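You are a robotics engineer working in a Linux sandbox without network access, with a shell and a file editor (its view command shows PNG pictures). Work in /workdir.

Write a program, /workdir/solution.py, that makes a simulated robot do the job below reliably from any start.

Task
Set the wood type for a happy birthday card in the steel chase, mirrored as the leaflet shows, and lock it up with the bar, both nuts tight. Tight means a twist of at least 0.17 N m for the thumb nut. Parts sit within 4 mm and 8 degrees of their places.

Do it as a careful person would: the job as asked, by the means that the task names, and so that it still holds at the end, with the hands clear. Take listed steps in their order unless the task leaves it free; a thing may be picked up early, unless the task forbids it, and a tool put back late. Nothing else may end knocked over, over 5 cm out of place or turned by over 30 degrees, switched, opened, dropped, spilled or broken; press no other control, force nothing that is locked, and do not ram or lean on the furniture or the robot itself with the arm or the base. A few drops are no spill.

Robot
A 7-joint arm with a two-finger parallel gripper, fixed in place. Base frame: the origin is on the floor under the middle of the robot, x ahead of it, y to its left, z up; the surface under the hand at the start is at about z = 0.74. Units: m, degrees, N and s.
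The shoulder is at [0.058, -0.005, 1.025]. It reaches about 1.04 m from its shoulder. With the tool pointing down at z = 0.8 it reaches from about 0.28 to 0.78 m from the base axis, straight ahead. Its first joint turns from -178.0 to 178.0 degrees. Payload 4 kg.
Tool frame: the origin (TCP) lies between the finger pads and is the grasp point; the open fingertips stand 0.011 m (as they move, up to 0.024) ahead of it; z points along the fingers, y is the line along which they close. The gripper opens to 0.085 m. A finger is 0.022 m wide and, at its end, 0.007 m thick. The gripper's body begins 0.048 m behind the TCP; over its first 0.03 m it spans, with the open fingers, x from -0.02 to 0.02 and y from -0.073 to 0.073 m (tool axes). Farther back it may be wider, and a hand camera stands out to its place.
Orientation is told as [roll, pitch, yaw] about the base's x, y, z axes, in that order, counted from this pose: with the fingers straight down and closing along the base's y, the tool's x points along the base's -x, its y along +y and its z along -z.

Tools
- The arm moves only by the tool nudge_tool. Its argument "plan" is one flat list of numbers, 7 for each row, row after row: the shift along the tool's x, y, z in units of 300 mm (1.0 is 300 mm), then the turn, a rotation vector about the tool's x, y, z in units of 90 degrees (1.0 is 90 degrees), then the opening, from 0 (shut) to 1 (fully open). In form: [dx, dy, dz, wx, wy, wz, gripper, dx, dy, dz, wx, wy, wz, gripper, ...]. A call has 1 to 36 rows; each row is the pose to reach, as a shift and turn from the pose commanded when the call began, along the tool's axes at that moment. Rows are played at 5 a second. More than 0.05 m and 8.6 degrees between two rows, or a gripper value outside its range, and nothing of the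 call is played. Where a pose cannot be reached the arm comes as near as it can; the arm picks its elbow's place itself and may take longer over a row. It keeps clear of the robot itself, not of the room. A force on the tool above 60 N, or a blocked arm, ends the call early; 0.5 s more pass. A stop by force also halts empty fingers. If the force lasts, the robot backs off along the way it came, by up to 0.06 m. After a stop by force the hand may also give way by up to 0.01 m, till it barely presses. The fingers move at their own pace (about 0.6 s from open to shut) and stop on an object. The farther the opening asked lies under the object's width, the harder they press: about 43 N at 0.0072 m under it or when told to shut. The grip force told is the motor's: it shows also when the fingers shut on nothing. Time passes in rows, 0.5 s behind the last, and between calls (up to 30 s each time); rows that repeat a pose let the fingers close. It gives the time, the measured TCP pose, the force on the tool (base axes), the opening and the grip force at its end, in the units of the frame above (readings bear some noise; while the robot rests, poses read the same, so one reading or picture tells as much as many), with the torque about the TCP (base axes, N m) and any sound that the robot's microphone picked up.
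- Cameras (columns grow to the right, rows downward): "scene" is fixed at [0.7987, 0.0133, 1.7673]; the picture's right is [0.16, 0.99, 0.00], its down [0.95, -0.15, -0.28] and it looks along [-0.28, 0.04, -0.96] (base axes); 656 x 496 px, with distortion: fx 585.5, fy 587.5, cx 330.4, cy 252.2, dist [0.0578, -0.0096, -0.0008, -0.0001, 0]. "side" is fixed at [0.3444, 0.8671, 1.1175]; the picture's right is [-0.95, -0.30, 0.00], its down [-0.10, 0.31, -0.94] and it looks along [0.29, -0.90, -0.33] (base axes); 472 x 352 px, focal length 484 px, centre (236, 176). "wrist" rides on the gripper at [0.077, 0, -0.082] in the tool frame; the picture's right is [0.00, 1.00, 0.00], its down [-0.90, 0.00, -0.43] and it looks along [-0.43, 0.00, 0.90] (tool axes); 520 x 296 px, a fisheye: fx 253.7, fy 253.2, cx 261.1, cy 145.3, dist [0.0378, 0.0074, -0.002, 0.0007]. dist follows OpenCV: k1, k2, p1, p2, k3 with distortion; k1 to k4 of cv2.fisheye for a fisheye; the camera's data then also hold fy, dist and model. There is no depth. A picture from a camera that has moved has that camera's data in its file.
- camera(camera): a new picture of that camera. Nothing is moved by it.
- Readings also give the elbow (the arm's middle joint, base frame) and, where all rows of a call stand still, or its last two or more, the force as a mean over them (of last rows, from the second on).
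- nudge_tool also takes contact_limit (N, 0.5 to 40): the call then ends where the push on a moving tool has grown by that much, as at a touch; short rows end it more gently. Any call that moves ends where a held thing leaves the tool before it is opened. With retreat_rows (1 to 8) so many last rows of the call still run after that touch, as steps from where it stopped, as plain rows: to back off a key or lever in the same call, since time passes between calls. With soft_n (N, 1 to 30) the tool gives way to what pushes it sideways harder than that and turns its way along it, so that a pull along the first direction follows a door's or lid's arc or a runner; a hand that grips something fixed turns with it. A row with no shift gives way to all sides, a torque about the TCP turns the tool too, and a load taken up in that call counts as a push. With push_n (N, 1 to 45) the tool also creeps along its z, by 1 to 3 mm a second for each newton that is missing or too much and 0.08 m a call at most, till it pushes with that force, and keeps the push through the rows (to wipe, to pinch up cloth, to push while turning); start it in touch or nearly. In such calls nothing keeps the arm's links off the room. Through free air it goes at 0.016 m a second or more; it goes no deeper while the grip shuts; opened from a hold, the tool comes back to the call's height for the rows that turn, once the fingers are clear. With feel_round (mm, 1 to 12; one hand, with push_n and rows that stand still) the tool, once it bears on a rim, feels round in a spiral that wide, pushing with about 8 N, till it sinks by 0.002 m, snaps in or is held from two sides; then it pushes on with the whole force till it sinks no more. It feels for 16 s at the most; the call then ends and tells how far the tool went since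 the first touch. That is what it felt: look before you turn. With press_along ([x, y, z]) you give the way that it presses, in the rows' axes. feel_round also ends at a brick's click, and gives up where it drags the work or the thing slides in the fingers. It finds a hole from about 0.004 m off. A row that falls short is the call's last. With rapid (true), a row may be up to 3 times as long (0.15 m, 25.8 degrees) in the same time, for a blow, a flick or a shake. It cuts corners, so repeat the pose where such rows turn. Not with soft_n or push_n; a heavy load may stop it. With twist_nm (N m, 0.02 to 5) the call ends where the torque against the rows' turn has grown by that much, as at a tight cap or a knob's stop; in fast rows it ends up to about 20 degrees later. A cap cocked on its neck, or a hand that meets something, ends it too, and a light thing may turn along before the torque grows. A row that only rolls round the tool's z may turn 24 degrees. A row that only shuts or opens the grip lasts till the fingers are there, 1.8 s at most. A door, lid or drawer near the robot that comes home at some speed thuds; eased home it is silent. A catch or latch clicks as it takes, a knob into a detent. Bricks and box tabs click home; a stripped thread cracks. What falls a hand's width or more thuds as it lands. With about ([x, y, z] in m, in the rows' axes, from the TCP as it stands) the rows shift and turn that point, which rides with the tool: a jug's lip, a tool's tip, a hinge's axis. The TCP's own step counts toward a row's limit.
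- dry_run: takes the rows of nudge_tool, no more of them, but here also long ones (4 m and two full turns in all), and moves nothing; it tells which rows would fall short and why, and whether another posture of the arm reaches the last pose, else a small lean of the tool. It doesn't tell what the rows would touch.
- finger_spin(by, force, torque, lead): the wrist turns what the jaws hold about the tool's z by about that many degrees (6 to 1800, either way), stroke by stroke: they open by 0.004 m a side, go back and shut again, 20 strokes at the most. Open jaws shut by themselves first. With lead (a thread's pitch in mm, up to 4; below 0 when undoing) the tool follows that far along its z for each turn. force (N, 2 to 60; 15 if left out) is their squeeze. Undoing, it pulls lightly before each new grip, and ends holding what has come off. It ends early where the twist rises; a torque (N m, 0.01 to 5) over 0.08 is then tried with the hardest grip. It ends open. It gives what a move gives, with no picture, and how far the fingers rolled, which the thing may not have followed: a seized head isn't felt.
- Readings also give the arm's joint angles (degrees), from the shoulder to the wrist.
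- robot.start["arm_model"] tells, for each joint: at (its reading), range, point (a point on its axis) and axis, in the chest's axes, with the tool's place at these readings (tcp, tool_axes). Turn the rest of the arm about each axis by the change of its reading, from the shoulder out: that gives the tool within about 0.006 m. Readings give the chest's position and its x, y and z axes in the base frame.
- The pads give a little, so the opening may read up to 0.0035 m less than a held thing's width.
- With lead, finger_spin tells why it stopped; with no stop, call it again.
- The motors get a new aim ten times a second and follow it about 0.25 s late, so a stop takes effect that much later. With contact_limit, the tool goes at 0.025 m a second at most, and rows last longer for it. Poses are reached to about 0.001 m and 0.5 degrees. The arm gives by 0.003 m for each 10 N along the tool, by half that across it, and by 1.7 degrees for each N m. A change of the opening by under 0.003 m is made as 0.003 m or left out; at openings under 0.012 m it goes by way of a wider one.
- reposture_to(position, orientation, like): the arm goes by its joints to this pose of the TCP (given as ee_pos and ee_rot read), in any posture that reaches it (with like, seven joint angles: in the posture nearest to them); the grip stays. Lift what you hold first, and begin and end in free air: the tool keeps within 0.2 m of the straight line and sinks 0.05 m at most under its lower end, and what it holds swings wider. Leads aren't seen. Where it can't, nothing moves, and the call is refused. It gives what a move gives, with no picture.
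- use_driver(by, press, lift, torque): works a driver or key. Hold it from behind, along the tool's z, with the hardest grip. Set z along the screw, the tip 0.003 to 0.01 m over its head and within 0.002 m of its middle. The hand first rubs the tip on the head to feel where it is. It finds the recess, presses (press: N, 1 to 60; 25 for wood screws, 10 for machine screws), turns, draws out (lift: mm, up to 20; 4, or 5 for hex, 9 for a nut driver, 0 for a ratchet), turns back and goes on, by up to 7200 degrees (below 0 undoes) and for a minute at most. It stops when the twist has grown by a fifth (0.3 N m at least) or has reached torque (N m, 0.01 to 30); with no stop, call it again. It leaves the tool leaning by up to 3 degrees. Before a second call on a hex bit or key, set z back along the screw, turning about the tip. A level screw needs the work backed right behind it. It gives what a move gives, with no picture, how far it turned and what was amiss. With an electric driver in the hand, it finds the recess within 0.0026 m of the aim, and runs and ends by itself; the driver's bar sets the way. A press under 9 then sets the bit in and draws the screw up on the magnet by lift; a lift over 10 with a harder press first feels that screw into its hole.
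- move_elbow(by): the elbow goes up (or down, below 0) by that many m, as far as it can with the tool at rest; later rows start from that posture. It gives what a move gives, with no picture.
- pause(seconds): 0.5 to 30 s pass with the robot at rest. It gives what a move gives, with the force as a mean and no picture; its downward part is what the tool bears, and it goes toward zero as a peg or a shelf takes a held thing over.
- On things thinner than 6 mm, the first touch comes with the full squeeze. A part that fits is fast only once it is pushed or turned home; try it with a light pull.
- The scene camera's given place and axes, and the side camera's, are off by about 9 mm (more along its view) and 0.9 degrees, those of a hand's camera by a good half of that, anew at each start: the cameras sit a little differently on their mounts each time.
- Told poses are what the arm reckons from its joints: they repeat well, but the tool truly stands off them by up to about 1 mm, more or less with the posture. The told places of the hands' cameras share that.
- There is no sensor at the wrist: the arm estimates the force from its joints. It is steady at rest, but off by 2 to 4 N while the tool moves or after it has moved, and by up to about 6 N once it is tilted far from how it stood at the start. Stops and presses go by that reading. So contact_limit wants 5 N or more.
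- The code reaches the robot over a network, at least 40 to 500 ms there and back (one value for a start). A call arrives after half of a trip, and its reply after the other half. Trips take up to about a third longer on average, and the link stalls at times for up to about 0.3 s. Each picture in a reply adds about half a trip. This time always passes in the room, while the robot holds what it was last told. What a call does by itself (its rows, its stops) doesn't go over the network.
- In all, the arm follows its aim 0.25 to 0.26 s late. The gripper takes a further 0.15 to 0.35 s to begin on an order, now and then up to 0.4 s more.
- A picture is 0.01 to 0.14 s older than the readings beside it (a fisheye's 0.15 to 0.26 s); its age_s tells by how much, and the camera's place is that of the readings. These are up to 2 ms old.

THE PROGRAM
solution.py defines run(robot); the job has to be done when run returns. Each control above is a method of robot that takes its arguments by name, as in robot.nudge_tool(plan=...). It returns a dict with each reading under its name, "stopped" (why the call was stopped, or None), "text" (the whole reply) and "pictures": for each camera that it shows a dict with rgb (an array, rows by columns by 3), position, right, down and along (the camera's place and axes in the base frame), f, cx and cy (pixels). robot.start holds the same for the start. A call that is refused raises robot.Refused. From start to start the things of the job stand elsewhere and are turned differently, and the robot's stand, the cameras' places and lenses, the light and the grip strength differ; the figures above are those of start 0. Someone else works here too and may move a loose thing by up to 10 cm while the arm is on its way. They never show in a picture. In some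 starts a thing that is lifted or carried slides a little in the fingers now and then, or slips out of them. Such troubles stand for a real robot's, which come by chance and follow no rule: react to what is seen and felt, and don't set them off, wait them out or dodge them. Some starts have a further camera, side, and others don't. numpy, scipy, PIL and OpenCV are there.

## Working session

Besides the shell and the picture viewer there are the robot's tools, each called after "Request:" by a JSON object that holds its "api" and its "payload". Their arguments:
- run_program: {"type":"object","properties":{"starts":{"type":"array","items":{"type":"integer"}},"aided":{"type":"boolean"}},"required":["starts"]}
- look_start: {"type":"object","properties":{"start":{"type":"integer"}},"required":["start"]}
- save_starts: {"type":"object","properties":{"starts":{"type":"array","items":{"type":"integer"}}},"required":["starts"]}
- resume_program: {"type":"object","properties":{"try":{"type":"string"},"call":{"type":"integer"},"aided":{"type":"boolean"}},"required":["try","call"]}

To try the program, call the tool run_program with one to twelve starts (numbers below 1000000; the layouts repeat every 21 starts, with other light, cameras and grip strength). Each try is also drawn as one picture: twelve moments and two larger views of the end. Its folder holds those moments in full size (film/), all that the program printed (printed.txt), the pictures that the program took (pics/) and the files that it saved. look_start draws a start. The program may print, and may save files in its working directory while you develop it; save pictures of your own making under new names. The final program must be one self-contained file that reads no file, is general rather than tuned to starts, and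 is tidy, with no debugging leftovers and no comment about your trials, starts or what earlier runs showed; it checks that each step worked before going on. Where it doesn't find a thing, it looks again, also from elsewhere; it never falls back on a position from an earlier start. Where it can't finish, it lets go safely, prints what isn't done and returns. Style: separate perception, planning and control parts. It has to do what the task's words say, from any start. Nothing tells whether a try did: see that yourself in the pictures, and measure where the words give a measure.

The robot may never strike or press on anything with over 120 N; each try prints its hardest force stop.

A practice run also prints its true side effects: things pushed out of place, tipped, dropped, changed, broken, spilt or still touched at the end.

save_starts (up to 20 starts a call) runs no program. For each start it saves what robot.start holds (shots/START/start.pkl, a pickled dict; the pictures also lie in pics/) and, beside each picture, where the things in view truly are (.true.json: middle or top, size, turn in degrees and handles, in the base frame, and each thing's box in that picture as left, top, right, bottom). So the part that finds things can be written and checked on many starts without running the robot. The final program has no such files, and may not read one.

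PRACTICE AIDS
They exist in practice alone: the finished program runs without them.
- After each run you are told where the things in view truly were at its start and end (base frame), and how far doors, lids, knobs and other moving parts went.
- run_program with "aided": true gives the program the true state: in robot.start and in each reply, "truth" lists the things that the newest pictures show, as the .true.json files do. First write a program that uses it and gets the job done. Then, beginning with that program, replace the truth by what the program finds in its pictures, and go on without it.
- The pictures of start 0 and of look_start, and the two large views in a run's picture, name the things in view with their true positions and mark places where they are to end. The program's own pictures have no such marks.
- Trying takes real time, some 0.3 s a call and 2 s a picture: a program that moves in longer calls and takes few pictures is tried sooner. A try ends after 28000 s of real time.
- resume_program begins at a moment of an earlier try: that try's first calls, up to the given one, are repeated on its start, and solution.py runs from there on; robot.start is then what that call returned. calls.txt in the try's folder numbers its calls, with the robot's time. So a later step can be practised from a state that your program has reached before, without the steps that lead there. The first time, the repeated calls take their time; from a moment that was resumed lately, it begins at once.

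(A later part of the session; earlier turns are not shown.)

```bash
cd /workdir; cat src/35_bench.py
```

```text
# =============================================================================
# Perception: what stands where
# =============================================================================

RESTING = (4, 4, 0.1, 0.1, 0.1, 10)
LEANING = (4, 4, 5, 6, 6, 10)
SLIDING = (3, 3, 0.1, 0.03, 0.03, 2)
ON_STUD = (0.4, 0.4, 3, 1, 1, 0.1)
NARROW, WIDE = (3, 2, 1.5), (12, 8, 5, 3, 2, 1.5)
WAYS = np.array([(1, 0, 0), (-1, 0, 0), (0, 1, 0), (0, -1, 0)])
FIXTURES = (LEAFLET, CHASE, TRAY, BOARD)
LONG_PARTS = (SPACER, BAR)


def ranked(scored):
    """Pairs of a score and a thing, the highest score first."""
    return sorted(scored, key=lambda entry: -entry[0])


def best(scored):
    return ranked(scored)[0]


class Bench:
    """The things on the table, as they were last seen. Those in `fast` are held in the chase and move only with it."""

    def __init__(self, table=TABLE):
        self.table = table
        self.things, self.fast = [], []
        self.mat = np.zeros((0, 3))

    def all(self, *shapes):
        return [thing for thing in self.things if thing.shape in shapes]

    @property
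    def chase(self):
        return self.all(CHASE)[0]

    def extent(self):
        """The middle and half the size of the part of the table where the work lies."""
        places = np.array([thing.pose.p[:2] for thing in self.all(CHASE, TRAY, BOARD)])
        return (places.min(0) + places.max(0)) / 2, np.ptp(places, axis=0) / 2 + 0.17

    def beyond_work(self, points):
        """How far points lie outside the area that the chase, the trays, the board and the mat span."""
        corners = np.vstack([self.mat, *(t.pose.apply(t.shape.corners) for t in self.all(CHASE, TRAY, BOARD))])
        sides = ConvexHull(corners[:, :2]).equations
        return (points[:, :2] @ sides[:, :2].T + sides[:, 2]).max(1)

    def floor(self, places):
        """The height of the table, or of the trays, board, chase and bar on it, at these places."""
        heights = np.full(len(places), self.table)
        for thing in self.all(CHASE, TRAY, BOARD, BAR):
            q, (low, high) = thing.pose.local(places)[:, None, :2], thing.shape.broad.transpose(1, 0, 2)
            over = np.all((q > low[:, :2]) & (q < high[:, :2]), 2)
            heights = np.maximum(heights, np.where(over, thing.pose.p[2] + high[:, 2], 0).max(1))
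        return heights

    def restings(self, guess):
        """The ways in which a level thing about there would come to rest; on a step it leans, on the type it stays."""
        if guess.shape in FIXTURES:
            return [guess]
        if guess.foot > self.table + 0.02:
            points = guess.pose.apply(guess.shape.points)
            return [guess] * any(other.distance(points).min() < 5 * MM for other in near(guess, self.things))
        corners = guess.pose.apply(guess.shape.corners)
        top = np.r_[guess.middle[:2], corners[:, 2].max()]
        foot = np.unique(np.round(guess.pose.apply(guess.shape.points) - top, 4) * [1, 1, 0], axis=0)
        foot = np.vstack([foot, foot / 2])
        floors = [self.floor(top + shift + foot) for shift in [0, *(4 * MM * WAYS)]]
        leaning = [linprog(UP, -(foot + UP), -heights, bounds=[(-0.7, 0.7), (-0.7, 0.7), (None, None)]).x
                   if np.ptp(heights) else heights[0] * UP for heights in floors]
        planes = []
        for plane in [*leaning, floors[0].max() * UP]:
            if all(abs((foot + UP) @ (plane - other)).max() > 1.5 * MM for other in planes):
                planes.append(plane)
        things = []
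        for a, b, height in planes:
            lean = unit(np.array([b, -a, 0])) * np.arctan(np.hypot(a, b))
            origin = np.r_[top[:2], height + np.ptp(corners[:, 2])]
            things.append(Thing(guess.shape, Pose(origin, turn(lean)) @ guess.pose.shifted(-top)))
        return things

    def forget(self, thing):
        self.things = [other for other in self.things if other is not thing]

    def is_laid_out(self, thing):
        """Whether it lies upright on the board, as the spacer and the bar do before the work begins."""
        return thing.side == 0 and any(board.distance(thing.pose.p[None])[0] < 0.01 for board in self.all(BOARD))

    def is_free(self, thing):
        """Whether no known thing takes up its room."""
        inner = thing.pose.apply(thing.shape.middle + 0.55 * (thing.shape.points[::3] - thing.shape.middle))
        return all(np.mean(other.distance(inner) < 0) < 0.15 for other in near(thing, self.things, 0))

    def settle(self, guesses, views, instead_of=None, spans=(5, 3, 2, 1.5)):
        """The best fit near some guesses, with its evidence: as it rests, unless the pictures plainly say otherwise."""
        if not guesses:
            return 0.0, None
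        scene = [thing for thing in self.things if thing is not instead_of]
        fits = [fit(guess, views, scene, LEANING if guess.slant > DEG and len(views) > 1 else RESTING, spans)
                for guess in guesses]
        score, thing = best((evidence(thing, views, scene) - 0.2 * thing.slant, thing) for thing in fits)
        if len(views) > 1 and score < 0.62 and thing.shape not in FIXTURES:
            free = fit(thing, views, scene, LEANING, spans)
            if evidence(free, views, scene) > score + 0.12:
                return evidence(free, views, scene), free
        return score, thing

    def discover(self, shape, views, patch, count=1, floor=0.0):
        """Adds up to `count` things of a shape that show plainly about that high up, and returns the doubtful ones."""
        found = []
        sure = 0.55 if shape in FIXTURES else 1.4
        for side in range(len(shape.rests)):
            for outline, score, thing in self._sightings(shape, side, views, patch, floor, count + 4, 0.3):
                if shape is not BAR or is_dark_steel(thing, views_of(thing, views)):
                    mistakable = shape in LONG_PARTS and not self.is_laid_out(thing)
                    found.append((min(outline + score, sure) if mistakable else outline + score, thing))
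        return self._adopt(found, count, sure, likely=0.95)

    def _sightings(self, shape, side, views, patch, floor, count, least):
        """Where a shape may rest on that side: how well the outline matches, the evidence, and the fitted thing."""
        for outline, guess in scan_outline(shape, side, self.table + floor, views, patch, self.all(LEAFLET), count):
            restings = [thing for thing in self.restings(guess) if self.is_free(thing)] if outline > least else []
            if restings:
                yield outline, *self.settle(restings, views_of(guess, views))

    def discover_type(self, views, patch, floor):
        """Adds the blocks whose inked faces show plainly, and returns the doubtful ones."""
        found = []
        for guesses in scan_glyphs(self.table + floor + Block.RELIEF * MM, views, patch, self.all(LEAFLET)):
            close = views_of(guesses[0], views)
            if self.is_free(guesses[0]) and is_inked_wood(guesses[0], close):
                restings = [thing for guess in guesses for thing in self.restings(guess)]
                found.append(self.settle(restings, close, spans=(3, 2, 1.5)))
        return self._adopt(found, len(found), sure=0.7, likely=0.55)

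    def suspects(self, shape, views, patch, floor):
        """The few places that look most like this block lying on a side."""
        found = [(outline + support(thing, views_of(thing, views), self.things), thing) for side in (1, 3, 5)
                 for outline, _, thing in self._sightings(shape, side, views, patch, floor, 30, 0.45)]
        places = []
        for score, thing in ranked(found):
            if score > 1.05 and all(np.linalg.norm(thing.middle - other.middle) > 0.02 for other in places):
                places.append(thing)
        return places[:3]

    def identify(self, suspect, shapes, views):
        """Adds the part of one of these shapes that lies there on any side, if pictures from all round show one."""
        def best_among(guesses):
            return self.settle([thing for guess in guesses for thing in self.restings(guess)], views, spans=(4, 2.5, 1.5))

        found = [best_among(suspect.relaid(shape, rest, k * 90 * DEG)
                            for shape in shapes for rest in shape.rests for k in range(4))]
        if suspect.shape in LONG_PARTS:
            found.append(best_among(shifted.relaid(suspect.shape, rest) for rest in suspect.shape.rests
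                                    for shifted in nudged(found[0][1] or suspect, np.outer(range(-12, 13, 4), WAYS[0]))))
        self._adopt(found, 1, sure=0.48 if suspect.shape is BAR else 0.55)

    def discover_mat(self, views):
        """Notes places well within the open part of the cutting mat."""
        patch = Patch((0.6, 0), (0.3, 0.6), 0.005)
        green = patch.merge(views, self.table, self.all(LEAFLET), lambda colours: tint_of(colours, "mat")[..., None])
        inner = ndimage.distance_transform_edt(cv2.blur(green, (3, 3)) > 0.5) * patch.cell > 0.03
        places = patch.at(self.table)[::3, ::3][inner[::3, ::3]]
        self.mat = places[np.linalg.norm(places - self.chase.pose.p, axis=1) < 0.3]

    def follow_chase(self, views):
        """Refits the chase, and moves what lies in it along. False if it is not seen about where it was.

        The bar's edges run close to the plate's, so the two are first sought together and cannot be mixed up.
        """
        seat = self.chase.pose.apply(np.array([0, STUD_Y, PLATE_TOP]) * MM)
        bars = [bar for bar in self.all(BAR) if np.linalg.norm(bar.pose.p - seat) < 3 * MM]
        scene = [thing for thing in near(self.chase, self.things) if thing not in bars]

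        def fitted(pose, spans):
            seen = fit(Thing(BARRED_CHASE if bars else CHASE, pose), views, scene, SLIDING, spans)
            return support(seen, views, scene), seen

        score, seen = best([fitted(self.chase.pose, spans) for spans in (NARROW, WIDE)])
        shifted = [fitted(seen.pose @ Pose(shift * MM), NARROW) for shift in [*3 * WAYS, *6 * WAYS[2:]]]
        score, seen = best([(score + 0.02, seen), *shifted])
        if score < (0.33 if bars else 0.4):
            return False
        self.move_chase(seen.pose)
        self.move_chase(fit(self.chase, views, self.things, SLIDING, (2, 1.5)).pose)
        return True

    def move_chase(self, pose):
        for thing in filter(self.in_chase, self.things):
            thing.pose = pose @ self.chase.pose.inv() @ thing.pose
        self.chase.pose = pose

    def over_chase(self, place):
        return np.all(abs(self.chase.pose.local(place)[:2]) < CHASE.high[:2])

    def in_chase(self, thing):
        return thing.shape not in FIXTURES and self.over_chase(thing.middle)

    def confirm(self, thing, views):
        """Refits a known thing; False if the pictures do not show it about where it was."""
        views = views_of(thing, views)
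        fits = [self.settle([thing], views, thing, spans) for spans in ((2, 1.5), (5, 3, 2, 1.5))]
        if max(score for score, _ in fits) < 0.7 or thing.shape in LONG_PARTS:
            fits.append(self.settle(nudged(thing, [*3 * WAYS, *6 * WAYS[:2]]), views, thing, (4, 2.5, 1.5)))
        score, seen = best(fits)
        if score > (0.55 if isinstance(thing.shape, Block) and thing.side == 0 else 0.45):
            thing.pose = seen.pose
            return True
        return False

    def reread(self, block, view):
        """Whether a close look bears out a block's letter and which way round it stands; corrects them if not."""
        turns = np.arange(0, 360, 45 if block.shape.name == "*" else 180) * DEG
        rivals = [Thing(shape, block.pose @ Pose.flat((0, 0, 0), angle)) for shape in BLOCKS.values()
                  if shape.width == block.shape.width for angle in turns[:len(turns) // (1 + shape.reversible)]]
        score, rival = self.settle(rivals, [view], block, (2, 1.5))
        if score < evidence(block, [view], self.things) + 0.05:
            return True
        block.shape, block.pose = rival.shape, rival.pose
        return False

    def gauge(self, nut, seat, view):
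        """Refits a nut on a stud; False if it is not seen there."""
        fits = [fit(Thing(NUT, seat.shifted(z * MM * UP)), [view], [], ON_STUD, NARROW) for z in (0, 2, 4, 6)]
        score, seen = best((support(thing, [view], []), thing) for thing in fits)
        nut.pose = seen.pose
        return score > 0.45

    def review(self, views, centre, radius):
        """Refits the parts about a place, and drops those that should be in plain sight there and are not."""
        for thing in [t for t in self.things if t.shape not in FIXTURES and t not in self.fast]:
            if np.linalg.norm((thing.middle - centre)[:2]) < radius + thing.shape.radius:
                clear = [view for view in views_of(thing, views) if in_plain_sight(thing, view, self.things)]
                if clear and not self.confirm(thing, clear):
                    self.forget(thing)

    def _adopt(self, found, count, sure, likely=np.inf):
        """Adds the best of the scored things, as far as they are sure; returns those that are only likely."""
        most = len(self.things) + count
        for score, thing in ranked(found):
            if score > sure and len(self.things) < most and self.is_free(thing):
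                self.things.append(thing)
        return [thing for score, thing in ranked(found) if likely < score <= sure]


def nudged(thing, shifts):
    """The thing at places nearby, given in mm along and across it."""
    return [Thing(thing.shape, thing.pose.shifted(turn(thing.heading * UP) @ shift * MM)) for shift in shifts]


def views_of(thing, views, count=4):
    """The few views that show the thing best."""
    points = thing.pose.apply(thing.shape.points[::4])
    sights = [view.eye.p - thing.middle for view in views]
    worth = np.array([view.shows(points).mean() * sight[2] / (sight @ sight) for view, sight in zip(views, sights)])
    return [views[i] for i in np.argsort(-worth)[:count] if worth[i] >= 0.3 * worth.max()]


def evidence(thing, views, scene):
    """How well the pictures bear the thing out: 0.6 to 0.9 where it is there. A face that looks sideways is dim."""
    edges = support(thing, views, scene)
    face = likeness(thing, views, scene) if isinstance(thing.shape, Block) else None
    if face is None:
        return edges
    return (edges + 2 * face) / 3 if thing.side == 0 else edges + 0.15 * (face - 0.3)


def in_plain_sight(thing, view, scene):
    points = thing.edges_toward(view.eye.p)[0]
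    return unit(view.eye.p - thing.middle)[2] > 0.65 and view.shows(points, near(thing, scene)).mean() > 0.6


def is_inked_wood(block, views):
    """Whether there is wood about the block's face, and no wood's colour where its ink should be."""
    window, pattern = glyph_pattern(block.shape, 0.0, MM)
    colours = np.mean([view.sample(view.project(face_points(block))) for view in views], 0)
    inked = pattern[window > 0] < 0.7 * pattern.min()
    return (tint_of(colours[pattern[window > 0] > 0], "wood").mean() > 0.3
            and bareness(colours[inked]).mean() < 0.8 * bareness(colours[~inked]).mean())


def is_dark_steel(bar, views):
    """Whether the pictures show the bar's colour along most of its length."""
    spine = bar.pose.apply(np.linspace([-125, 0, 3.4], [125, 0, 3.4], 40) * MM)
    colours = np.vstack([view.sample(view.project(spine))[view.shows(spine)] for view in views])
    return np.sum(tint_of(colours, "grey") * ramp(colours[:, 1], 200, 150)) > 0.75 * len(colours)


def find_in_hand(load, view):
    """The load as the picture shows it in the hand, where it may have slid; None if it is not seen."""
    fits = []
    for slid, swung, spans in [(0, 0, (3, 2, 1.5)), (0, 0, (7, 4, 2.5, 1.5)), (3, 0, (4, 2.5, 1.5)), (6, 0, (4, 2.5, 1.5)),
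                               (0, 10, (7, 4, 2.5, 1.5)), (0, -10, (7, 4, 2.5, 1.5))]:
        guess = Thing(load.shape, view.hand @ load.pose.moved(np.array([0, 0, slid * MM, 0, swung * DEG, 0])))
        seen = fit(guess, [view], [], (0.7, 0.7, 0.7, 0.5, 1, 1), spans, view.hand.R)
        thing = Thing(load.shape, view.hand.inv() @ seen.pose)
        moved, swing = np.linalg.norm(thing.middle - load.middle) / MM, abs(load.pose.step_to(thing.pose)[4]) / DEG
        shown = max(evidence(seen, [view], []), support(seen, [view], []) - 0.2)
        fits.append((shown - 0.025 * moved - 0.008 * swing, thing))
    score, thing = best(fits)
    return thing if score > 0.3 else None
```

```bash
cd /workdir; cat src/40_plan.py src/45_grasp.py
```

```text
# =============================================================================
# Planning: reach, clearance and routes
# =============================================================================

SHOULDER = np.array([0.06, 0.0, 1.0247])
UPPER_ARM, FOREARM = 0.421, 0.314
WRIST = np.array([0, 0, -0.3095])
CARRY_HEIGHT = 0.048
CLUTTER_HEIGHT = 0.105


def bearing(p):
    return np.arctan2(p[1] - SHOULDER[1], p[0] - SHOULDER[0])


def outward(p):
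    return np.array([np.cos(bearing(p)), np.sin(bearing(p)), 0])


def wrist_angles(hand):
    """About what the last three joints read at this pose, with the elbow up."""
    line = hand.apply(WRIST) - SHOULDER
    span, across = np.linalg.norm(line), unit(np.cross(UP, line))
    dip = np.arccos(np.clip((span ** 2 + FOREARM ** 2 - UPPER_ARM ** 2) / (2 * span * FOREARM), -1, 1))
    forearm, (x, y, z) = turn(dip * across) @ line / span, hand.R.T
    hinge = unit(np.cross(forearm, z))
    hinge *= np.sign(hinge @ across + 0.7)
    return np.arctan2([np.cross(hinge, across) @ forearm, np.cross(forearm, z) @ hinge, hinge @ x],
                      [hinge @ across, forearm @ z, -hinge @ y])


def reachable(hand):
    """Whether the joints have play to spare at this pose. A hand that is laid far over needs more of the last one's."""
    limits = np.array([105, 110, 155]) * DEG + np.array([-0.5, 0, 0.18]) * hand.tilt
    return 0.33 < np.linalg.norm(hand.apply(WRIST) - SHOULDER) < 0.72 and np.all(abs(wrist_angles(hand)) < limits)


def winding(hand, joint):
    """The hand's yaw, counted as far round as goes with that reading of the last joint."""
    about = joint + bearing(hand.p) - np.pi
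    return about + wrap(yaw_and_lean(hand)[0] - about)


@functools.lru_cache(100)
def hand_skin(opening):
    """Points on the hand, for an opening in whole mm, and the room that each of them wants."""
    points, margins = [], []
    wants = [(3, 1.0), (4, 1.5), (7, 3), (9, 4)] * 2 + [(12, 6)] * 2 + [(12, 8), (22, 10)]
    for (low, high), (spacing, margin) in zip(finger_boxes(opening * MM) + PALM_BOXES + WRIST_BOXES, wants):
        axes = [np.linspace(a, b, int((b - a) / spacing) + 2) for a, b in zip(low, high)]
        grid = np.stack(np.meshgrid(*axes), -1).reshape(-1, 3)
        skin = grid[np.any((grid == low) | (grid == high), 1)]
        points.append(skin)
        margins.append(np.full(len(skin), margin))
    return np.vstack(points) * MM, np.concatenate(margins) * MM


def room(points, margins, things, table):
    """By how much the points keep more than their margins from the table and the things (0.02 at most)."""
    margins = np.broadcast_to(margins, len(points))
    least = min(0.02, (points[:, 2] - margins).min() - table)
    for thing in things:
        close = np.linalg.norm(points - thing.middle, axis=1) < thing.shape.radius + 0.03
        if close.any():
            spare = 0.012 if thing.shape is LEAFLET else 0
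            least = min(least, (thing.distance(points[close]) - margins[close]).min() - spare)
    return least


def clearance(hand, opening, things, table):
    points, margins = hand_skin(round(opening / MM))
    return room(hand.apply(points), margins, things, table)


def is_over_work(hand, bench):
    """Whether the hand keeps to the work, or else high enough for whatever stands about it."""
    points = hand.apply(hand_skin(round(MAX_OPENING / MM))[0])
    low = points[points[:, 2] < bench.table + CLUTTER_HEIGHT]
    return not len(low) or not bench.all(CHASE) or bench.beyond_work(low).max() < 0.06


def interpolate(start, joint, goals, pace):
    """Poses along straight legs, such that the wrist never turns through the end of its range."""
    p, yaw, lean = start.p, winding(start, joint), yaw_and_lean(start)[1]
    path = []
    for goal in goals:
        to_yaw, to_lean = yaw_and_lean(goal)
        to_yaw = yaw + wrap(to_yaw - yaw)
        if abs(to_yaw - yaw) > 30 * DEG or abs(to_yaw + np.pi - bearing(goal.p)) > 200 * DEG:
            to_yaw = winding(goal, wrist_angles(goal)[2])
        swing = abs(to_yaw - yaw) + np.linalg.norm(to_lean - lean)
        count = int(max(np.linalg.norm(goal.p - p) / pace, swing / (8 * DEG))) + 1
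        for t in np.arange(1, count + 1) / count:
            path.append(hand_pose(p + t * (goal.p - p), yaw + t * (to_yaw - yaw), lean + t * (to_lean - lean)))
        p, yaw, lean = goal.p, to_yaw, to_lean
    return path


def raised(hand, opening, load, height):
    """The hand lifted, if need be, so that neither it nor its load hangs below that height."""
    points = hand_skin(round(opening / MM))[0]
    if load:
        points = np.vstack([points, load.pose.apply(load.shape.corners)])
    return hand.shifted(max(0, height - hand.apply(points)[:, 2].min()) * UP)


def route(start, joint, goal, opening, load, bench):
    """Poses that lead up, across and down to the goal, clear of everything; None if there are none."""
    def is_clear(hand):
        return (clearance(hand, opening, bench.things, bench.table) > 0.004 and is_over_work(hand, bench) and
                (not load or room((hand @ load.pose).apply(load.shape.points), 0.006, bench.things, bench.table) > 0))

    for free_tilt, extra in itertools.product((35 * DEG, np.pi), (0, 0.02, 0.06, 0.15, 0.27)):
        first, last = (raised(pose, opening, load, bench.table + CARRY_HEIGHT + extra) for pose in (start, goal))
        hub = np.r_[bench.chase.pose.p[:2], max(first.p[2], last.p[2])] if bench.all(CHASE) else first.p
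        upright = [hand_pose(pose.p, yaw_and_lean(pose)[0]) for pose in (first, last)]
        for via in ([], [Pose(hub, first.R), Pose(hub, last.R)], upright):
            path = interpolate(first, joint, [*via, last], 0.04)[:-1]
            if all(hand.tilt < free_tilt or reachable(hand) for hand in path) and all(map(is_clear, path)):
                legs = [first, *via, last, goal]
                return [pose for pose, before in zip(legs, [start, *legs]) if abs(before.step_to(pose)).max() > 1e-4]
    return None


# =============================================================================
# Planning: where to look from
# =============================================================================

def facing(target, distance, yaw, lean):
    """The hand pose that has the target at that distance, in the part of the picture above the fingers."""
    hand = hand_pose((0, 0, 0), yaw, lean)
    eye = hand @ CAMERA_IN_HAND
    return hand.shifted(target - distance * eye.R @ unit(np.array([0, -0.15, 1])) - eye.p)


def can_look(hand, bench):
    return (reachable(hand) and is_over_work(hand, bench)
            and clearance(hand, MAX_OPENING, bench.things, bench.table) > 0.015)


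def overview_poses(swing=0):
    """High places that see the whole table between them, all swung round the robot by so many degrees."""
    poses = []
    for radius, angle, lean in [(0.48, 0, 8), (0.48, -42, 8), (0.66, -34, 22), (0.66, -11, 22), (0.66, 11, 22),
                                (0.66, 34, 22), (0.48, 42, 8)]:
        out = turn((angle + swing) * DEG * UP)[:, 0]
        hand = hand_pose((0, 0, 0), (angle + swing) * DEG + np.pi, np.cross(out, UP) * lean * DEG)
        poses.append(hand.shifted(np.r_[SHOULDER[:2], 1.18] + radius * out - hand.apply(CAMERA_IN_HAND.p)))
    return poses


def poses_around(target, bench):
    """Places all round a target, turned and leaned in many ways, from which the camera's seat shows."""
    poses = []
    for swing, roll, pitch in [(135, 0, 0), (90, 0, 25), (45, 0, -12), (0, 25, 10), (0, -25, 10), (-45, 0, -12),
                               (-90, 0, 25), (-135, 0, 0)]:
        yaw = bearing(target) + np.pi + swing * DEG
        lean = turn(yaw * UP) @ [roll * DEG, pitch * DEG, 0]
        options = (facing(target, distance, yaw, lean + more * DEG * np.cross(outward(target), UP))
                   for more in (0, 10, 20) for distance in (0.21, 0.26, 0.32))
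        poses += itertools.islice((hand for hand in options if can_look(hand, bench)), 1)
    return poses


def poses_over(target, offsets, distance, bench, yaw=None):
    """Like poses that look at the target, shifted by the offsets (away from the robot, and to its left)."""
    neutral = bearing(target) + np.pi
    yaws = ([] if yaw is None else [yaw]) + [neutral + swing * DEG for swing in (0, 45, -45, 90, -90, 140, -140)]
    for farther, lean, yaw in itertools.product((0, 0.05, 0.12), (8, 0, 20, 32, 45), yaws):
        hand = facing(target, distance + farther, yaw, lean * DEG * np.cross(outward(target), UP))
        poses = [hand.shifted(turn(yaw * UP) @ [-ahead, -left, 0]) for ahead, left in offsets]
        if all(can_look(pose, bench) for pose in poses):
            return poses
    return []


def poses_beside(thing, bench):
    """Places that see a thing aslant from its four sides, as far as they can be reached, and one from above."""
    poses = poses_over(thing.middle, [(0, 0)], 0.16, bench)
    for k in range(4):
        side = turn((thing.heading + k * 90 * DEG) * UP)[:, 0]
        yaws = sorted((thing.heading + (k + 1) * 90 * DEG + half for half in (0, np.pi)),
                      key=lambda yaw: abs(wrist_angles(hand_pose(thing.middle, yaw))[2]))
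        options = (facing(thing.middle, height, yaw, lean * DEG * np.cross(outward(thing.middle), UP)).shifted(aside * side)
                   for height, aside in [(0.16, 0.14), (0.2, 0.14), (0.17, 0.09), (0.24, 0.14)] for lean in (0, 15, 30) for yaw in yaws)
        poses += itertools.islice((hand for hand in options if can_look(hand, bench)), 1)
    return poses


# =============================================================================
# Planning: the forme, and how each part gets to its place in it
# =============================================================================

ROWS = (("*YPPAH*", 1), ("YADHTRIB", -1))
SPARE_TYPE = ("E", "L")
ROW_GAP = 8.0


@dataclass(eq=False)
class Slot:
    """A place in the chase. Type is set from one wall on; `row` tells on which side of the spacer."""
    name: str
    shape: Shape
    pose: Pose
    let_go: float = 0.0
    row: int = 0
    first: bool = False


def forme():
    """All places in the order of the leaflet's steps, in the chase's frame."""
    def at(x, y, z=0.0):
        return Pose(np.array([x, y, PLATE_TOP + z]) * MM)

    slots = [Slot("the spacer", SPACER, at(0, PIN_Y))]
    for letters, row in ROWS:
        edge = -WALL_X
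        for i, letter in enumerate(letters):
            block = BLOCKS[letter]
            place = at(edge + block.width / 2, PIN_Y + row * (9 + block.LENGTH / 2))
            slots.append(Slot(f"{letter} in the {'top' if row > 0 else 'bottom'} row", block, place, 4 * MM, row, i == 0))
            edge += block.width
    slots.append(Slot("the bar", BAR, at(0, STUD_Y)))
    return slots + [Slot(f"the {side} nut", NUT, at(x, STUD_Y, 7), 6 * MM)
                    for side, x in (("left", -STUD_X), ("right", STUD_X))]


def alike(shape):
    """The turns about its own z after which a part does just as well."""
    count = 12 if shape is NUT else 2 if getattr(shape, "reversible", True) else 1
    return [Pose.flat((0, 0, 0), k * 2 * np.pi / count) for k in range(count)]


def is_in_place(thing, slot, chase):
    """Whether a part sits in that place. A nut may still stand high on its stud, and type a little aside:
    the next block and the bar push it home, and a full forme leaves it no room to be off."""
    seen = slot.pose.inv() @ chase.pose.inv() @ thing.pose
    x, y, z = seen.p / MM
    twist = min(abs(wrap(seen.yaw - other.yaw)) for other in alike(slot.shape)) / DEG
    if thing.shape is not slot.shape or thing.side != 0:
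        return False
    if slot.shape is NUT:
        return np.hypot(x, y) < 2.8 and -2.5 < z < 9 and seen.tilt < 8 * DEG
    if slot.row:
        return -3 < x < ROW_GAP - 1 and abs(y) < 4.5 and abs(z) < 2.2 and twist < 10 and seen.tilt < 6 * DEG
    return np.hypot(x, y) < 2.8 and abs(z) < 2.2 and max(twist, seen.tilt / DEG) < 2


@dataclass(eq=False)
class Grasp:
    """Where the hand is in the part's frame, and the part's width between the pads."""
    hand: Pose
    width: float
    cost: float = 0.0

    @property
    def open(self):
        return self.width + 7 * MM


def handle_of(part):
    """The box by which a part is held, and how many mm the fingertips may reach down it, best first."""
    shape = part.shape
    if shape is NUT:
        return box(12, 12, (0, 10)) * MM, (5.2, 4.2, 3)
    if shape is BAR:
        return shape.boxes[1], (11, 9, 7, 5)
    return (shape.low, shape.high) if part.side else shape.boxes[0], (10, 8) if shape is SPACER else (7.5, 6, 10, 3.8)


def grasps_of(part):
    """For each way to turn the hand to a part, the grasps that differ in depth and in place along the pads."""
    (low, high), depths = handle_of(part)
    half, up = (high - low) / 2, part.shape.rests[part.side].R[2].round() * np.sign(np.cos(part.slant))
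    farther = {SPACER: (20,), BAR: (8.5, 10.5)}.get(part.shape, ())
    slides = [0] + [sign * slide for slide in (2, 4, 6.5, *farther) for sign in (1, -1)]
    if part.shape is NUT:
        closings = [(turn(k * 15 * DEG * UP)[:, 0], 2 * half[0]) for k in range(24)]
    else:
        closings = [(sign * axis, 2 * size) for axis, size in zip(np.eye(3), half) for sign in (1, -1)
                    if axis @ up == 0 and size < 0.03]
    closings.sort(key=lambda closing: round(abs(part.pose.R[2] @ closing[0]), 1))
    for pitch in (0, 7, -7, 14, -14, 22, -22, 30, -30, 40, -40, 50, -50, 60, -60):
        for y, width in closings:
            z = -turn(pitch * DEG * y) @ up
            x = np.cross(y, z)
            to_face = (half / np.maximum(abs(z), 1e-6)).min()
            yield sorted((Grasp(Pose((low + high) / 2 + (depth * MM - to_face - fingertip(width)) * z + slide * MM * x,
                                     np.c_[x, y, z]), width, abs(slide) + 3 * rank)
                          for rank, depth in enumerate(depths) for slide in slides), key=lambda grasp: grasp.cost)


def hover(hand, opening, load, bench):
    """Where the hand waits and looks before it goes down to that pose."""
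    return raised(hand.shifted(0.03 * UP), opening, load, bench.table + CARRY_HEIGHT)


def can_reach(pose, grasp, bench):
    hand = pose @ grasp.hand
    return (-hand.R[2, 2] > np.cos(64 * DEG) and reachable(hand) and reachable(hand.shifted(0.05 * UP))
            and (hand.tilt < 25 * DEG or is_over_work(hand, bench)))


def grasp_room(part, grasp, others, bench):
    """The room that the hand has about a part: open, shut, and on its way from above."""
    hand, everything = part.pose @ grasp.hand, [part, *others]
    trials = [(hand, grasp.open, everything), (hand, grasp.width, others), (hand.shifted(0.012 * UP), grasp.open, everything)]
    least = np.inf
    for pose, opening, things in trials:
        least = min(least, clearance(pose, opening, things, bench.table))
        if least < -3 * MM:
            break
    return least


def awkwardness(hand, bench):
    """Least where the wrist has turn to spare and, for a part that goes into the chase, the camera is over that."""
    return (abs(wrist_angles(hand)[2]) > 125 * DEG,
            bench.over_chase(hand.p) * np.linalg.norm((hand.apply(CAMERA_IN_HAND.p) - bench.chase.pose.p)[:2]))


def plan_move(part, goals, bench, accept=lambda goal: True):
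    """A grasp that serves both where the part is and at one of the goals, as (grasp, goal); None if none does."""
    others, refused = [thing for thing in bench.things if thing is not part], []
    for wanted in (0.3 * MM, -0.5 * MM):
        for family in grasps_of(part):
            if not can_reach(part.pose, family[0], bench):
                continue
            within = [goal for goal in goals if goal not in refused and can_reach(goal, family[0], bench)
                      and clearance(goal @ family[0].hand, family[0].open, [], bench.table) > -8 * MM]
            within.sort(key=lambda goal: awkwardness(goal @ family[0].hand, bench))
            takes = (grasp for grasp in family if within and grasp_room(part, grasp, others, bench) > wanted)
            for grasp, goal in ((grasp, goal) for grasp in takes for goal in within):
                if goal not in refused and grasp_room(Thing(part.shape, goal), grasp, others, bench) > wanted:
                    if accept(goal):
                        return grasp, goal
                    refused.append(goal)
    return None


def plan_setting(part, slot, bench):
    """The move that takes an upright part straight to its place. A nut that leans would sit askew in the fingers."""
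    if part.side or part.shape is NUT and part.slant > 5 * DEG:
        return None
    place = (bench.chase.pose @ slot.pose).shifted(slot.let_go * UP)
    return plan_move(part, [place @ other for other in alike(part.shape)], bench)


def plan_resting(part, side, bench, accept=lambda goal: True):
    """A move that leaves a part on that side at a free spot."""
    return plan_move(part, free_poses(part, side, bench), bench, accept)


def plan_staging(part, slot, bench):
    """A move to a free spot that brings a part nearer to its slot: a quarter turn toward upright, or a new heading."""
    onward = part.shape.by_way_of.get(part.side, 0)

    def leads_on(goal):
        before, part.pose = part.pose, goal
        try:
            return bool(plan_resting(part, onward, bench) if part.side else plan_setting(part, slot, bench))
        finally:
            part.pose = before

    return part.side and plan_resting(part, onward, bench) or plan_resting(part, part.side, bench, leads_on)


def free_poses(part, side, bench, spots=6, headings=8):
    """Poses in which a part has room to rest on that side at a free spot, the roomiest spot first."""
    poses = [Pose.flat(spot, bearing(spot) + k * 2 * np.pi / headings) @ part.shape.rests[side]
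             for spot in free_spots(part, bench, spots) for k in range(headings)]
    return [pose for pose in poses if has_room(Thing(part.shape, pose), part, bench)]


def plan_parking(part, grasp, bench):
    """Where a part that is held can be put down: at a free spot, upright if it can be, or else where it came from."""
    goals = (pose for side in range(len(part.shape.rests)) for pose in free_poses(part, side, bench))
    return next((goal for goal in goals if serves(grasp, Thing(part.shape, goal), bench, 0)), part.pose)


def swing_about(place, height):
    """The hand's quarter turn, from laid far over to leaning back, about the middle of a nut that high over a place."""
    pivot = np.array([-7.5 * MM, 0, fingertip(NUT_WIDTH) - 2 * MM])
    hands = [hand_pose((0, 0, 0), place.yaw, pitch * DEG * place.R[:, 1]) for pitch in range(60, -31, -15)]
    return [hand.shifted(place.p + height * UP - hand.apply(pivot)) for hand in hands]


def plan_turning_over(nut, grasp, bench):
    """A free place for that swing, and the pose in which the nut that is held can be put down there; None if none."""
    for place in free_poses(nut, 0, bench, spots=15, headings=24):
        hands = swing_about(place, 6 * MM)[:1] + swing_about(place, 13 * MM) + swing_about(place, 0.05)
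        if all(reachable(hand) and is_over_work(hand, bench) and clearance(hand, grasp.open, bench.things, bench.table) > 0
               for hand in hands):
            for goal in (place @ other for other in alike(NUT)):
                if serves(grasp, Thing(NUT, goal), bench, -MM):
                    return place, goal
    return None


def serves(grasp, part, bench, wanted):
    """Whether the hand can bring a part to where it is given, holding it so."""
    return can_reach(part.pose, grasp, bench) and grasp_room(part, grasp, bench.things, bench) > wanted


def in_the_way(slot, things, bench):
    """Those of the things that take up the room which a part needs on its way into the slot."""
    place = bench.chase.pose @ slot.pose
    path = [Thing(slot.shape, place @ Pose([x * MM, 0, z * MM])) for x, z in [(0, 0), (ROW_GAP * abs(slot.row), 12), (0, 25)]]
    return [thing for thing in things
            if min(step.distance(thing.pose.apply(thing.shape.points)).min() for step in path) < 0]


def neighbours(thing, things, bench):
    """Those of the things that may hem it in, nearest first. The spare type is left alone."""
    close = near(thing, things, 0.17 if bench.in_chase(thing) else 0.02)
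    return sorted((other for other in close if other.shape.name not in SPARE_TYPE
                   and bench.in_chase(other) == bench.in_chase(thing)),
                  key=lambda other: np.linalg.norm(other.middle - thing.middle))


def has_room(thing, instead_of, bench):
    points = thing.pose.apply(thing.shape.points)
    others = [other for other in bench.things if other is not instead_of]
    return room(points + 4 * MM * UP, 3 * MM, others, bench.table) > 0


def free_spots(part, bench, count):
    """Places on the mat or in the trays with most room about them, within easy reach."""
    places = np.vstack([bench.mat, *(tray.pose.apply(Patch((0, 0), 0.06, 0.015).at(5 * MM).reshape(-1, 3))
                                     for tray in bench.all(TRAY))])
    free = np.min([thing.distance(places) if thing.shape is not TRAY else
                   box_distance(thing.pose.local(places), TRAY.boxes[1:]) for thing in bench.things if thing is not part], 0)
    worth = np.minimum(free, part.shape.radius + 0.05) - 0.3 * abs(np.linalg.norm(places[:, :2], axis=1) - 0.55)
    worth -= 0.03 * np.linalg.norm(places - bench.chase.pose.p, axis=1)
    spots = []
    for i in np.argsort(-worth):
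        if len(spots) < count and free[i] > 0.025 and all(np.linalg.norm(places[i] - spot) > 0.08 for spot in spots):
            spots.append(places[i])
    return spots
```

```bash
cd /workdir; cat src/50_arm.py; sed -n 1,270p src/60_job.py
```

```text
# =============================================================================
# Control: the arm
# =============================================================================

class Trouble(Exception):
    """A step did not work out; the job goes on from a fresh look."""


class Lost(Trouble):
    """Things stand so unlike what was known that the whole table wants a fresh look."""


class Arm:
    """Moves the hand to poses in the base frame and takes pictures."""

    def __init__(self, robot):
        self.robot, self.camera = robot, Camera()
        self.asked = MAX_OPENING
        self.load = None
        self._read(robot.start)
        self.aim = self.pose

    def _read(self, reply):
        self.reply = reply
        self.pose = Pose(reply["ee_pos"], Rotation.from_euler("xyz", reply["ee_rot"], True).as_matrix() @ FINGERS_DOWN)
        self.opening, self.twist, self.joint = reply["opening"], reply["moment"][2], reply["joint angles"][6] * DEG

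    def _play(self, path, **guards):
        """One call of rows. They count from the pose last commanded, which is kept track of as `aim`."""
        rows = []
        for pose in path:
            step = self.aim.inv() @ pose
            rows += [*(step.p / 0.3), *(Rotation.from_matrix(step.R).as_rotvec() / (90 * DEG)), self.asked / MAX_OPENING]
        try:
            self._read(self.robot.nudge_tool(plan=[float(value) for value in rows], **guards))
        except self.robot.Refused as refusal:
            raise Trouble(str(refusal)) from refusal
        stopped = self.reply["stopped"] or ("out of reach" if "out of reach" in self.reply["text"] else None)
        miss = path[-1].step_to(self.pose)
        if stopped or np.linalg.norm(miss[:3]) > 5 * MM:
            self.aim = self.pose
        else:
            self.aim = path[-1] if guards else path[-1].moved(0.25 * miss)
        return stopped

    def move(self, *goals, pace=0.04, rest=0, **guards):
        """Goes through the poses, `pace` m a row. Returns why it was stopped, or None."""
        path = interpolate(self.aim, self.joint, goals, pace)
        path += path[-1:] * rest
        while path:
            count = 1
            while count < min(len(path), 36) and np.linalg.norm(self.aim.step_to(path[count])[3:]) < 170 * DEG:
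                count += 1
            stopped, path = self._play(path[:count], **guards), path[count:]
            if stopped:
                return stopped
        return None

    def roll(self, angle, step, sink=0.0):
        """Turns the hand about its fingers, clockwise as it looks, `step` a row, and advances it by `sink` meanwhile."""
        calls = int(abs(angle) / (160 * DEG)) + 1
        rows = int(abs(angle) / calls / step) + 1
        for _ in range(calls):
            stopped = self._play([self.aim @ Pose.flat((0, 0, t * sink), t * angle)
                                  for t in np.arange(1, rows + 1) / (rows * calls)])
            if stopped:
                raise Trouble(stopped)

    def rise(self, height):
        """Straight up, until neither the hand nor its load hangs below that height."""
        return self.move(raised(self.aim, self.opening, self.load, height), pace=0.015, rest=2)

    def straighten(self, goal):
        """Goes up, and then by the joints to a high pose, with the elbow over the line from shoulder to hand."""
        self.move(hand_pose([*self.pose.p[:2], max(self.pose.p[2], goal.p[2] + 0.02)], *yaw_and_lean(self.pose)))
        angles = Rotation.from_matrix(goal.R @ FINGERS_DOWN).as_euler("xyz", True)
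        with contextlib.suppress(self.robot.Refused):
            self._read(self.robot.reposture_to(position=goal.p.tolist(), orientation=angles.tolist(),
                                               like=[float(bearing(goal.p) / DEG), 10, 0, 100, 0, 60, 0]))
            self.aim = self.pose

    def lift_elbow(self):
        """The elbow sinks to one side as the hand turns; this brings it back up, away from the leaflet."""
        line = unit(self.pose.apply(WRIST) - SHOULDER)
        bend = np.cross(line, np.cross(self.reply["elbow"] - SHOULDER, line))
        highest = np.linalg.norm(bend) * np.hypot(*line[:2])
        if bend[2] < 0.88 * highest:
            with contextlib.suppress(self.robot.Refused):
                self._read(self.robot.move_elbow(by=float(highest - bend[2])))

    def grip(self, opening):
        self.asked = float(np.clip(opening, 0, MAX_OPENING))
        self._play([self.aim] * 3)

    def grips(self, width):
        return -4.5 * MM < self.opening - width < 2.5 * MM

    def look(self):
        riders = [Thing(Shape("hand", fill=finger_boxes(self.opening) + PALM_BOXES), self.pose)]
        picture = self.robot.camera(camera="wrist")["pictures"]["wrist"]
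        return View(picture, self.pose, self.camera, riders)


# =============================================================================
# Control: looking
# =============================================================================

WHOLE_TABLE = Patch((0.6, 0), (0.42, 0.75), 4 * MM)
TRIANGLE = [(-0.03, -0.06), (0.04, 0), (-0.03, 0.06)]
SQUARE = [(-0.06, -0.06), (0.05, -0.06), (0.05, 0.06), (-0.06, 0.06)]
LINE = [(0, -0.12), (0, 0), (0, 0.12)]
LOW, ON_BOARD, ON_TYPE = 3 * MM, 10 * MM, 29 * MM


class Scout:
    """Takes the camera round and keeps the bench up to date."""

    def __init__(self, arm, bench, slots):
        self.arm, self.bench = arm, bench
        self.stock = Counter([slot.shape for slot in slots] + [BLOCKS[name] for name in SPARE_TYPE])

    def travel(self, goal, rest=2):
        arm = self.arm
        legs = route(arm.aim, arm.joint, goal, max(arm.opening, arm.asked), arm.load, self.bench)
        if legs is None:
            raise Trouble("there is no clear way")
        stopped = arm.move(*legs or [goal], rest=rest)
        if stopped:
            raise Trouble(stopped)
        if not arm.load:
            arm.lift_elbow()

    def look_from(self, poses):
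        self.arm.asked = MAX_OPENING
        views = []
        for pose in poses:
            self.travel(pose)
            views.append(self.arm.look())
        return views

    def look_at(self, place, offsets=TRIANGLE, distance=0.22):
        place = np.r_[place[:2], self.bench.table + 0.015]
        return self.look_from(poses_over(place, offsets, distance, self.bench, yaw_and_lean(self.arm.aim)[0]))

    def missing(self):
        return self.stock - Counter(thing.shape for thing in self.bench.things)

    def get_bearings(self):
        """Finds everything afresh. Only what was set in the chase is looked for where it was."""
        arm, bench = self.arm, self.bench
        first_time = not bench.all(CHASE)
        found, far = self.find_chase()
        chase = (found if first_time else bench).chase
        before, bench.things = bench.things, [chase, *found.all(LEAFLET), *filter(bench.in_chase, bench.things)]
        bench.move_chase(found.chase.pose)
        bench.discover_mat(far)
        close = self.look_from(poses_around(chase.pose.p, bench))
        bench.move_chase(fit(chase, far + close, bench.things, (9, 9, 3, 0.3, 0.3, 5), WIDE,
                             camera=arm.camera if first_time else None).pose)
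        bench.table = chase.pose.p[2]
        bench.review(close, chase.pose.p, CHASE.radius)
        for shape, count in [(TRAY, 2), (BOARD, 1)]:
            bench.discover(shape, far, WHOLE_TABLE, count)
        for thing in sorted(bench.all(TRAY, BOARD), key=lambda thing: thing.pose.p[1]):
            close += self.look_from(poses_over(thing.pose.p, LINE if thing.shape is BOARD else SQUARE, 0.25, bench))
            bench.confirm(thing, close)
        self.take_stock(close, *bench.extent())
        for thing in before:
            if self.missing()[thing.shape] and bench.is_free(thing):
                self.look_again(thing.pose.p)

    def find_chase(self):
        """Looks over the whole table, from other places if need be. Returns a bench with the chase, and the views."""
        for swing in (0, 10, -10):
            self.arm.straighten(overview_poses(swing)[0])
            views = self.look_from(overview_poses(swing))
            self.arm.camera.gain = balance(views)
            found = Bench(self.bench.table)
            found.things.append(find_leaflet(views, found.table))
            found.discover(CHASE, views, WHOLE_TABLE)
            if found.all(CHASE):
                return found, views
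        raise Lost("the chase is not to be seen")

    def take_stock(self, views, centre, half):
        """Adds whichever missing parts the pictures show about a place, also where they have fallen on the type."""
        bench, patch = self.bench, Patch(centre[:2], half, 1.3 * MM)
        for floor in (LOW, ON_TYPE):
            doubtful = []
            for shape in (BAR, SPACER):
                if self.missing()[shape]:
                    wider = Patch(centre[:2], half + shape.radius, 3 * MM)
                    doubtful += bench.discover(shape, views, wider, floor=max(floor, ON_BOARD))
            if self.missing()[NUT]:
                doubtful += bench.discover(NUT, views, patch, self.missing()[NUT], floor)
            if floor == LOW or self.missing_type():
                doubtful += bench.discover_type(views, patch, floor)
            for suspect in doubtful:
                if self.missing()[suspect.shape]:
                    self.examine(suspect, views)
            for shape in {shape.width: shape for shape in self.missing_type()}.values():
                for suspect in bench.suspects(shape, views, patch, floor):
                    self.examine(suspect, views)

    def examine(self, suspect, views):
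        """Looks from all round at what may be a missing part."""
        shapes = self.missing_type() if isinstance(suspect.shape, Block) else [suspect.shape]
        if shapes and self.bench.is_free(suspect):
            around = self.look_from(poses_beside(suspect, self.bench))
            self.bench.identify(suspect, shapes, around or views_of(suspect, views))

    def reexamine(self, part):
        """Forgets how a part lies, and finds that out anew from all round."""
        around = self.look_from(poses_beside(part, self.bench))
        if around:
            self.bench.forget(part)
            self.bench.identify(part, [part.shape], around)

    def missing_type(self):
        return [shape for shape in self.missing() if isinstance(shape, Block)]

    def look_again(self, place):
        """Brings what is known about one place up to date."""
        views = self.look_at(place)
        if views:
            if self.bench.over_chase(place) and not self.bench.follow_chase(views):
                raise Lost("the chase has moved")
            self.bench.review(views, place, 0.13)
            self.take_stock(views, place, 0.2)

    def search(self, shape, origin):
        """Looks at all the table near the work, from a place outward, until one more part of that shape is known."""
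        (centre, half), known = self.bench.extent(), len(self.bench.all(shape))
        places = Patch(centre, half - 0.12, 0.18).at(self.bench.table).reshape(-1, 3)
        places = places[self.bench.beyond_work(places) < 0.15]
        for place in [origin, *sorted(places, key=lambda place: np.linalg.norm(place - origin))]:
            self.look_again(place)
            if len(self.bench.all(shape)) > known:
                return
        raise Lost("it is not to be found")

    def inspect(self):
        """Looks at the whole forme, so that what is out of place there is known to be."""
        bench = self.bench
        views = self.look_at(bench.chase.pose.p, LINE)
        if not views or not bench.follow_chase(views):
            raise Lost("the chase has moved")
        known = len(bench.things)
        bench.review(views, bench.chase.pose.p, CHASE.radius)
        if len(bench.things) < known:
            self.look_again(bench.chase.pose.p)


# =============================================================================
# Control: handling one part
# =============================================================================

NUT_OPEN, STROKE = 0.030, 260 * DEG
MOST_STROKES = 18
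TIGHT, TIMES_FELT = 0.195, 3


class Setter:
    """Picks parts up, puts them down, sets them in the chase and tightens the nuts."""

    def __init__(self, arm, bench, scout):
        self.arm, self.bench, self.scout = arm, bench, scout

    def approach(self, part, grasp):
        """Brings the open hand over a part and makes sure of it, if need be with a second look from aside."""
        arm, bench = self.arm, self.bench
        arm.asked = grasp.open
        for aside in (0, 0.05):
            self.scout.travel(hover(part.pose @ grasp.hand @ Pose([-aside, 0, 0]), grasp.open, None, bench))
            view = arm.look()
            if bench.confirm(part, [view]):
                break
        else:
            bench.forget(part)
            raise Trouble("it is not where it was")
        if isinstance(part.shape, Block) and part.side == 0 and not bench.reread(part, view):
            raise Trouble("it is not what it seemed")
        if aside:
            self.scout.travel(hover(part.pose @ grasp.hand, grasp.open, None, bench))

    def pick(self, part, grasp):
        arm, bench = self.arm, self.bench
        self.approach(part, grasp)
        hand = part.pose @ grasp.hand
        if arm.move(hand.shifted(0.015 * UP), hand, pace=0.005, contact_limit=8):
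            raise Trouble("the hand met something")
        arm.grip(0)
        if not arm.grips(grasp.width):
            arm.grip(grasp.open)
            raise Trouble("the grip missed")
        held = arm.pose.inv() @ part.pose
        arm.load = Thing(part.shape, held.shifted([0, -held.apply(part.shape.middle)[1], 0]))
        bench.forget(part)
        self.lift(part, grasp)

    def lift(self, part, grasp):
        """Lifts the load off what it rests on. One that has caught there is let go of again."""
        arm = self.arm
        rested = arm.pose @ arm.load.pose
        pace, limit = (0.002, 8) if part.shape is NUT else (0.005, 20)
        if arm.move(arm.aim.shifted(0.02 * UP), pace=pace, contact_limit=limit):
            self.release(part, grasp, rested)
            raise Trouble("it did not come up")

    def carry(self, grasp, goal):
        """Takes the load over a goal and sees how it sits in the hand by now. Returns the picture."""
        arm = self.arm
        self.scout.travel(hover(goal @ arm.load.pose.inv(), arm.opening, arm.load, self.bench))
        view = arm.look()
        held = find_in_hand(arm.load, view) if arm.grips(grasp.width) else None
        if held is None:
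            raise Trouble("it is no longer held as it was")
        arm.load, grasp.hand = held, held.pose.inv()
        if not serves(grasp, Thing(held.shape, goal), self.bench, -2.5 * MM):
            raise Trouble("it has slid too far in the fingers")
        view.riders.append(Thing(held.shape, arm.pose @ held.pose))
        return view

    def release(self, part, grasp, pose):
        """Lets go of the load, which comes to rest at that pose, and lifts the hand off it."""
        arm = self.arm
        arm.grip(max(grasp.open, arm.opening + 5 * MM))
        arm.load, part.pose = None, pose
        self.bench.things.append(part)
        arm.move(hover(arm.aim, grasp.open, None, self.bench), pace=0.015, rest=2)

    def put_down(self, part, grasp, goal):
        """Lowers the load, from over the goal, until it touches down."""
        arm = self.arm
        hand = goal @ arm.load.pose.inv()
        arm.move(hand.shifted(0.02 * UP), hand.shifted(-MM * UP), pace=0.003, contact_limit=6)
        self.release(part, grasp, goal)

    def shift(self, part, grasp, goal):
        """Moves a part to another place outside the chase."""
        self.pick(part, grasp)
        self.deliver(part, grasp, goal)

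    def deliver(self, part, grasp, goal):
        self.carry(grasp, goal)
        self.put_down(part, grasp, goal)
        if not self.bench.confirm(part, [self.arm.look()]):
            self.bench.forget(part)
            raise Trouble("it did not stay as it was put down")

    def park(self, part, grasp):
        """Gets rid of a load that cannot be taken to its goal."""
        arm = self.arm
        arm.grip(0)
        if arm.opening > 5 * MM:
            goal = plan_parking(part, grasp, self.bench)
            self.scout.travel(hover(goal @ arm.load.pose.inv(), arm.opening, arm.load, self.bench))
            self.put_down(part, grasp, goal)
        arm.load = None

    def set_in(self, part, grasp, goal, slot):
        """Takes a part to its slot. Where it does not go down, it is lifted, looked at and tried again."""
        arm, bench = self.arm, self.bench
        way_round = Pose(R=turn(round((bench.chase.pose.inv() @ goal).yaw / DEG) * DEG * UP))
        self.pick(part, grasp)
        slid_down = 0
        for dx, dy in [(0, 0), (0, 0), (1.2, 0), (0, -1.2), (-1.2, 0), (0, 1.2)]:
            if not bench.follow_chase([self.carry(grasp, goal)]):
                raise Lost("the chase has moved")
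            place = bench.chase.pose @ slot.pose
```

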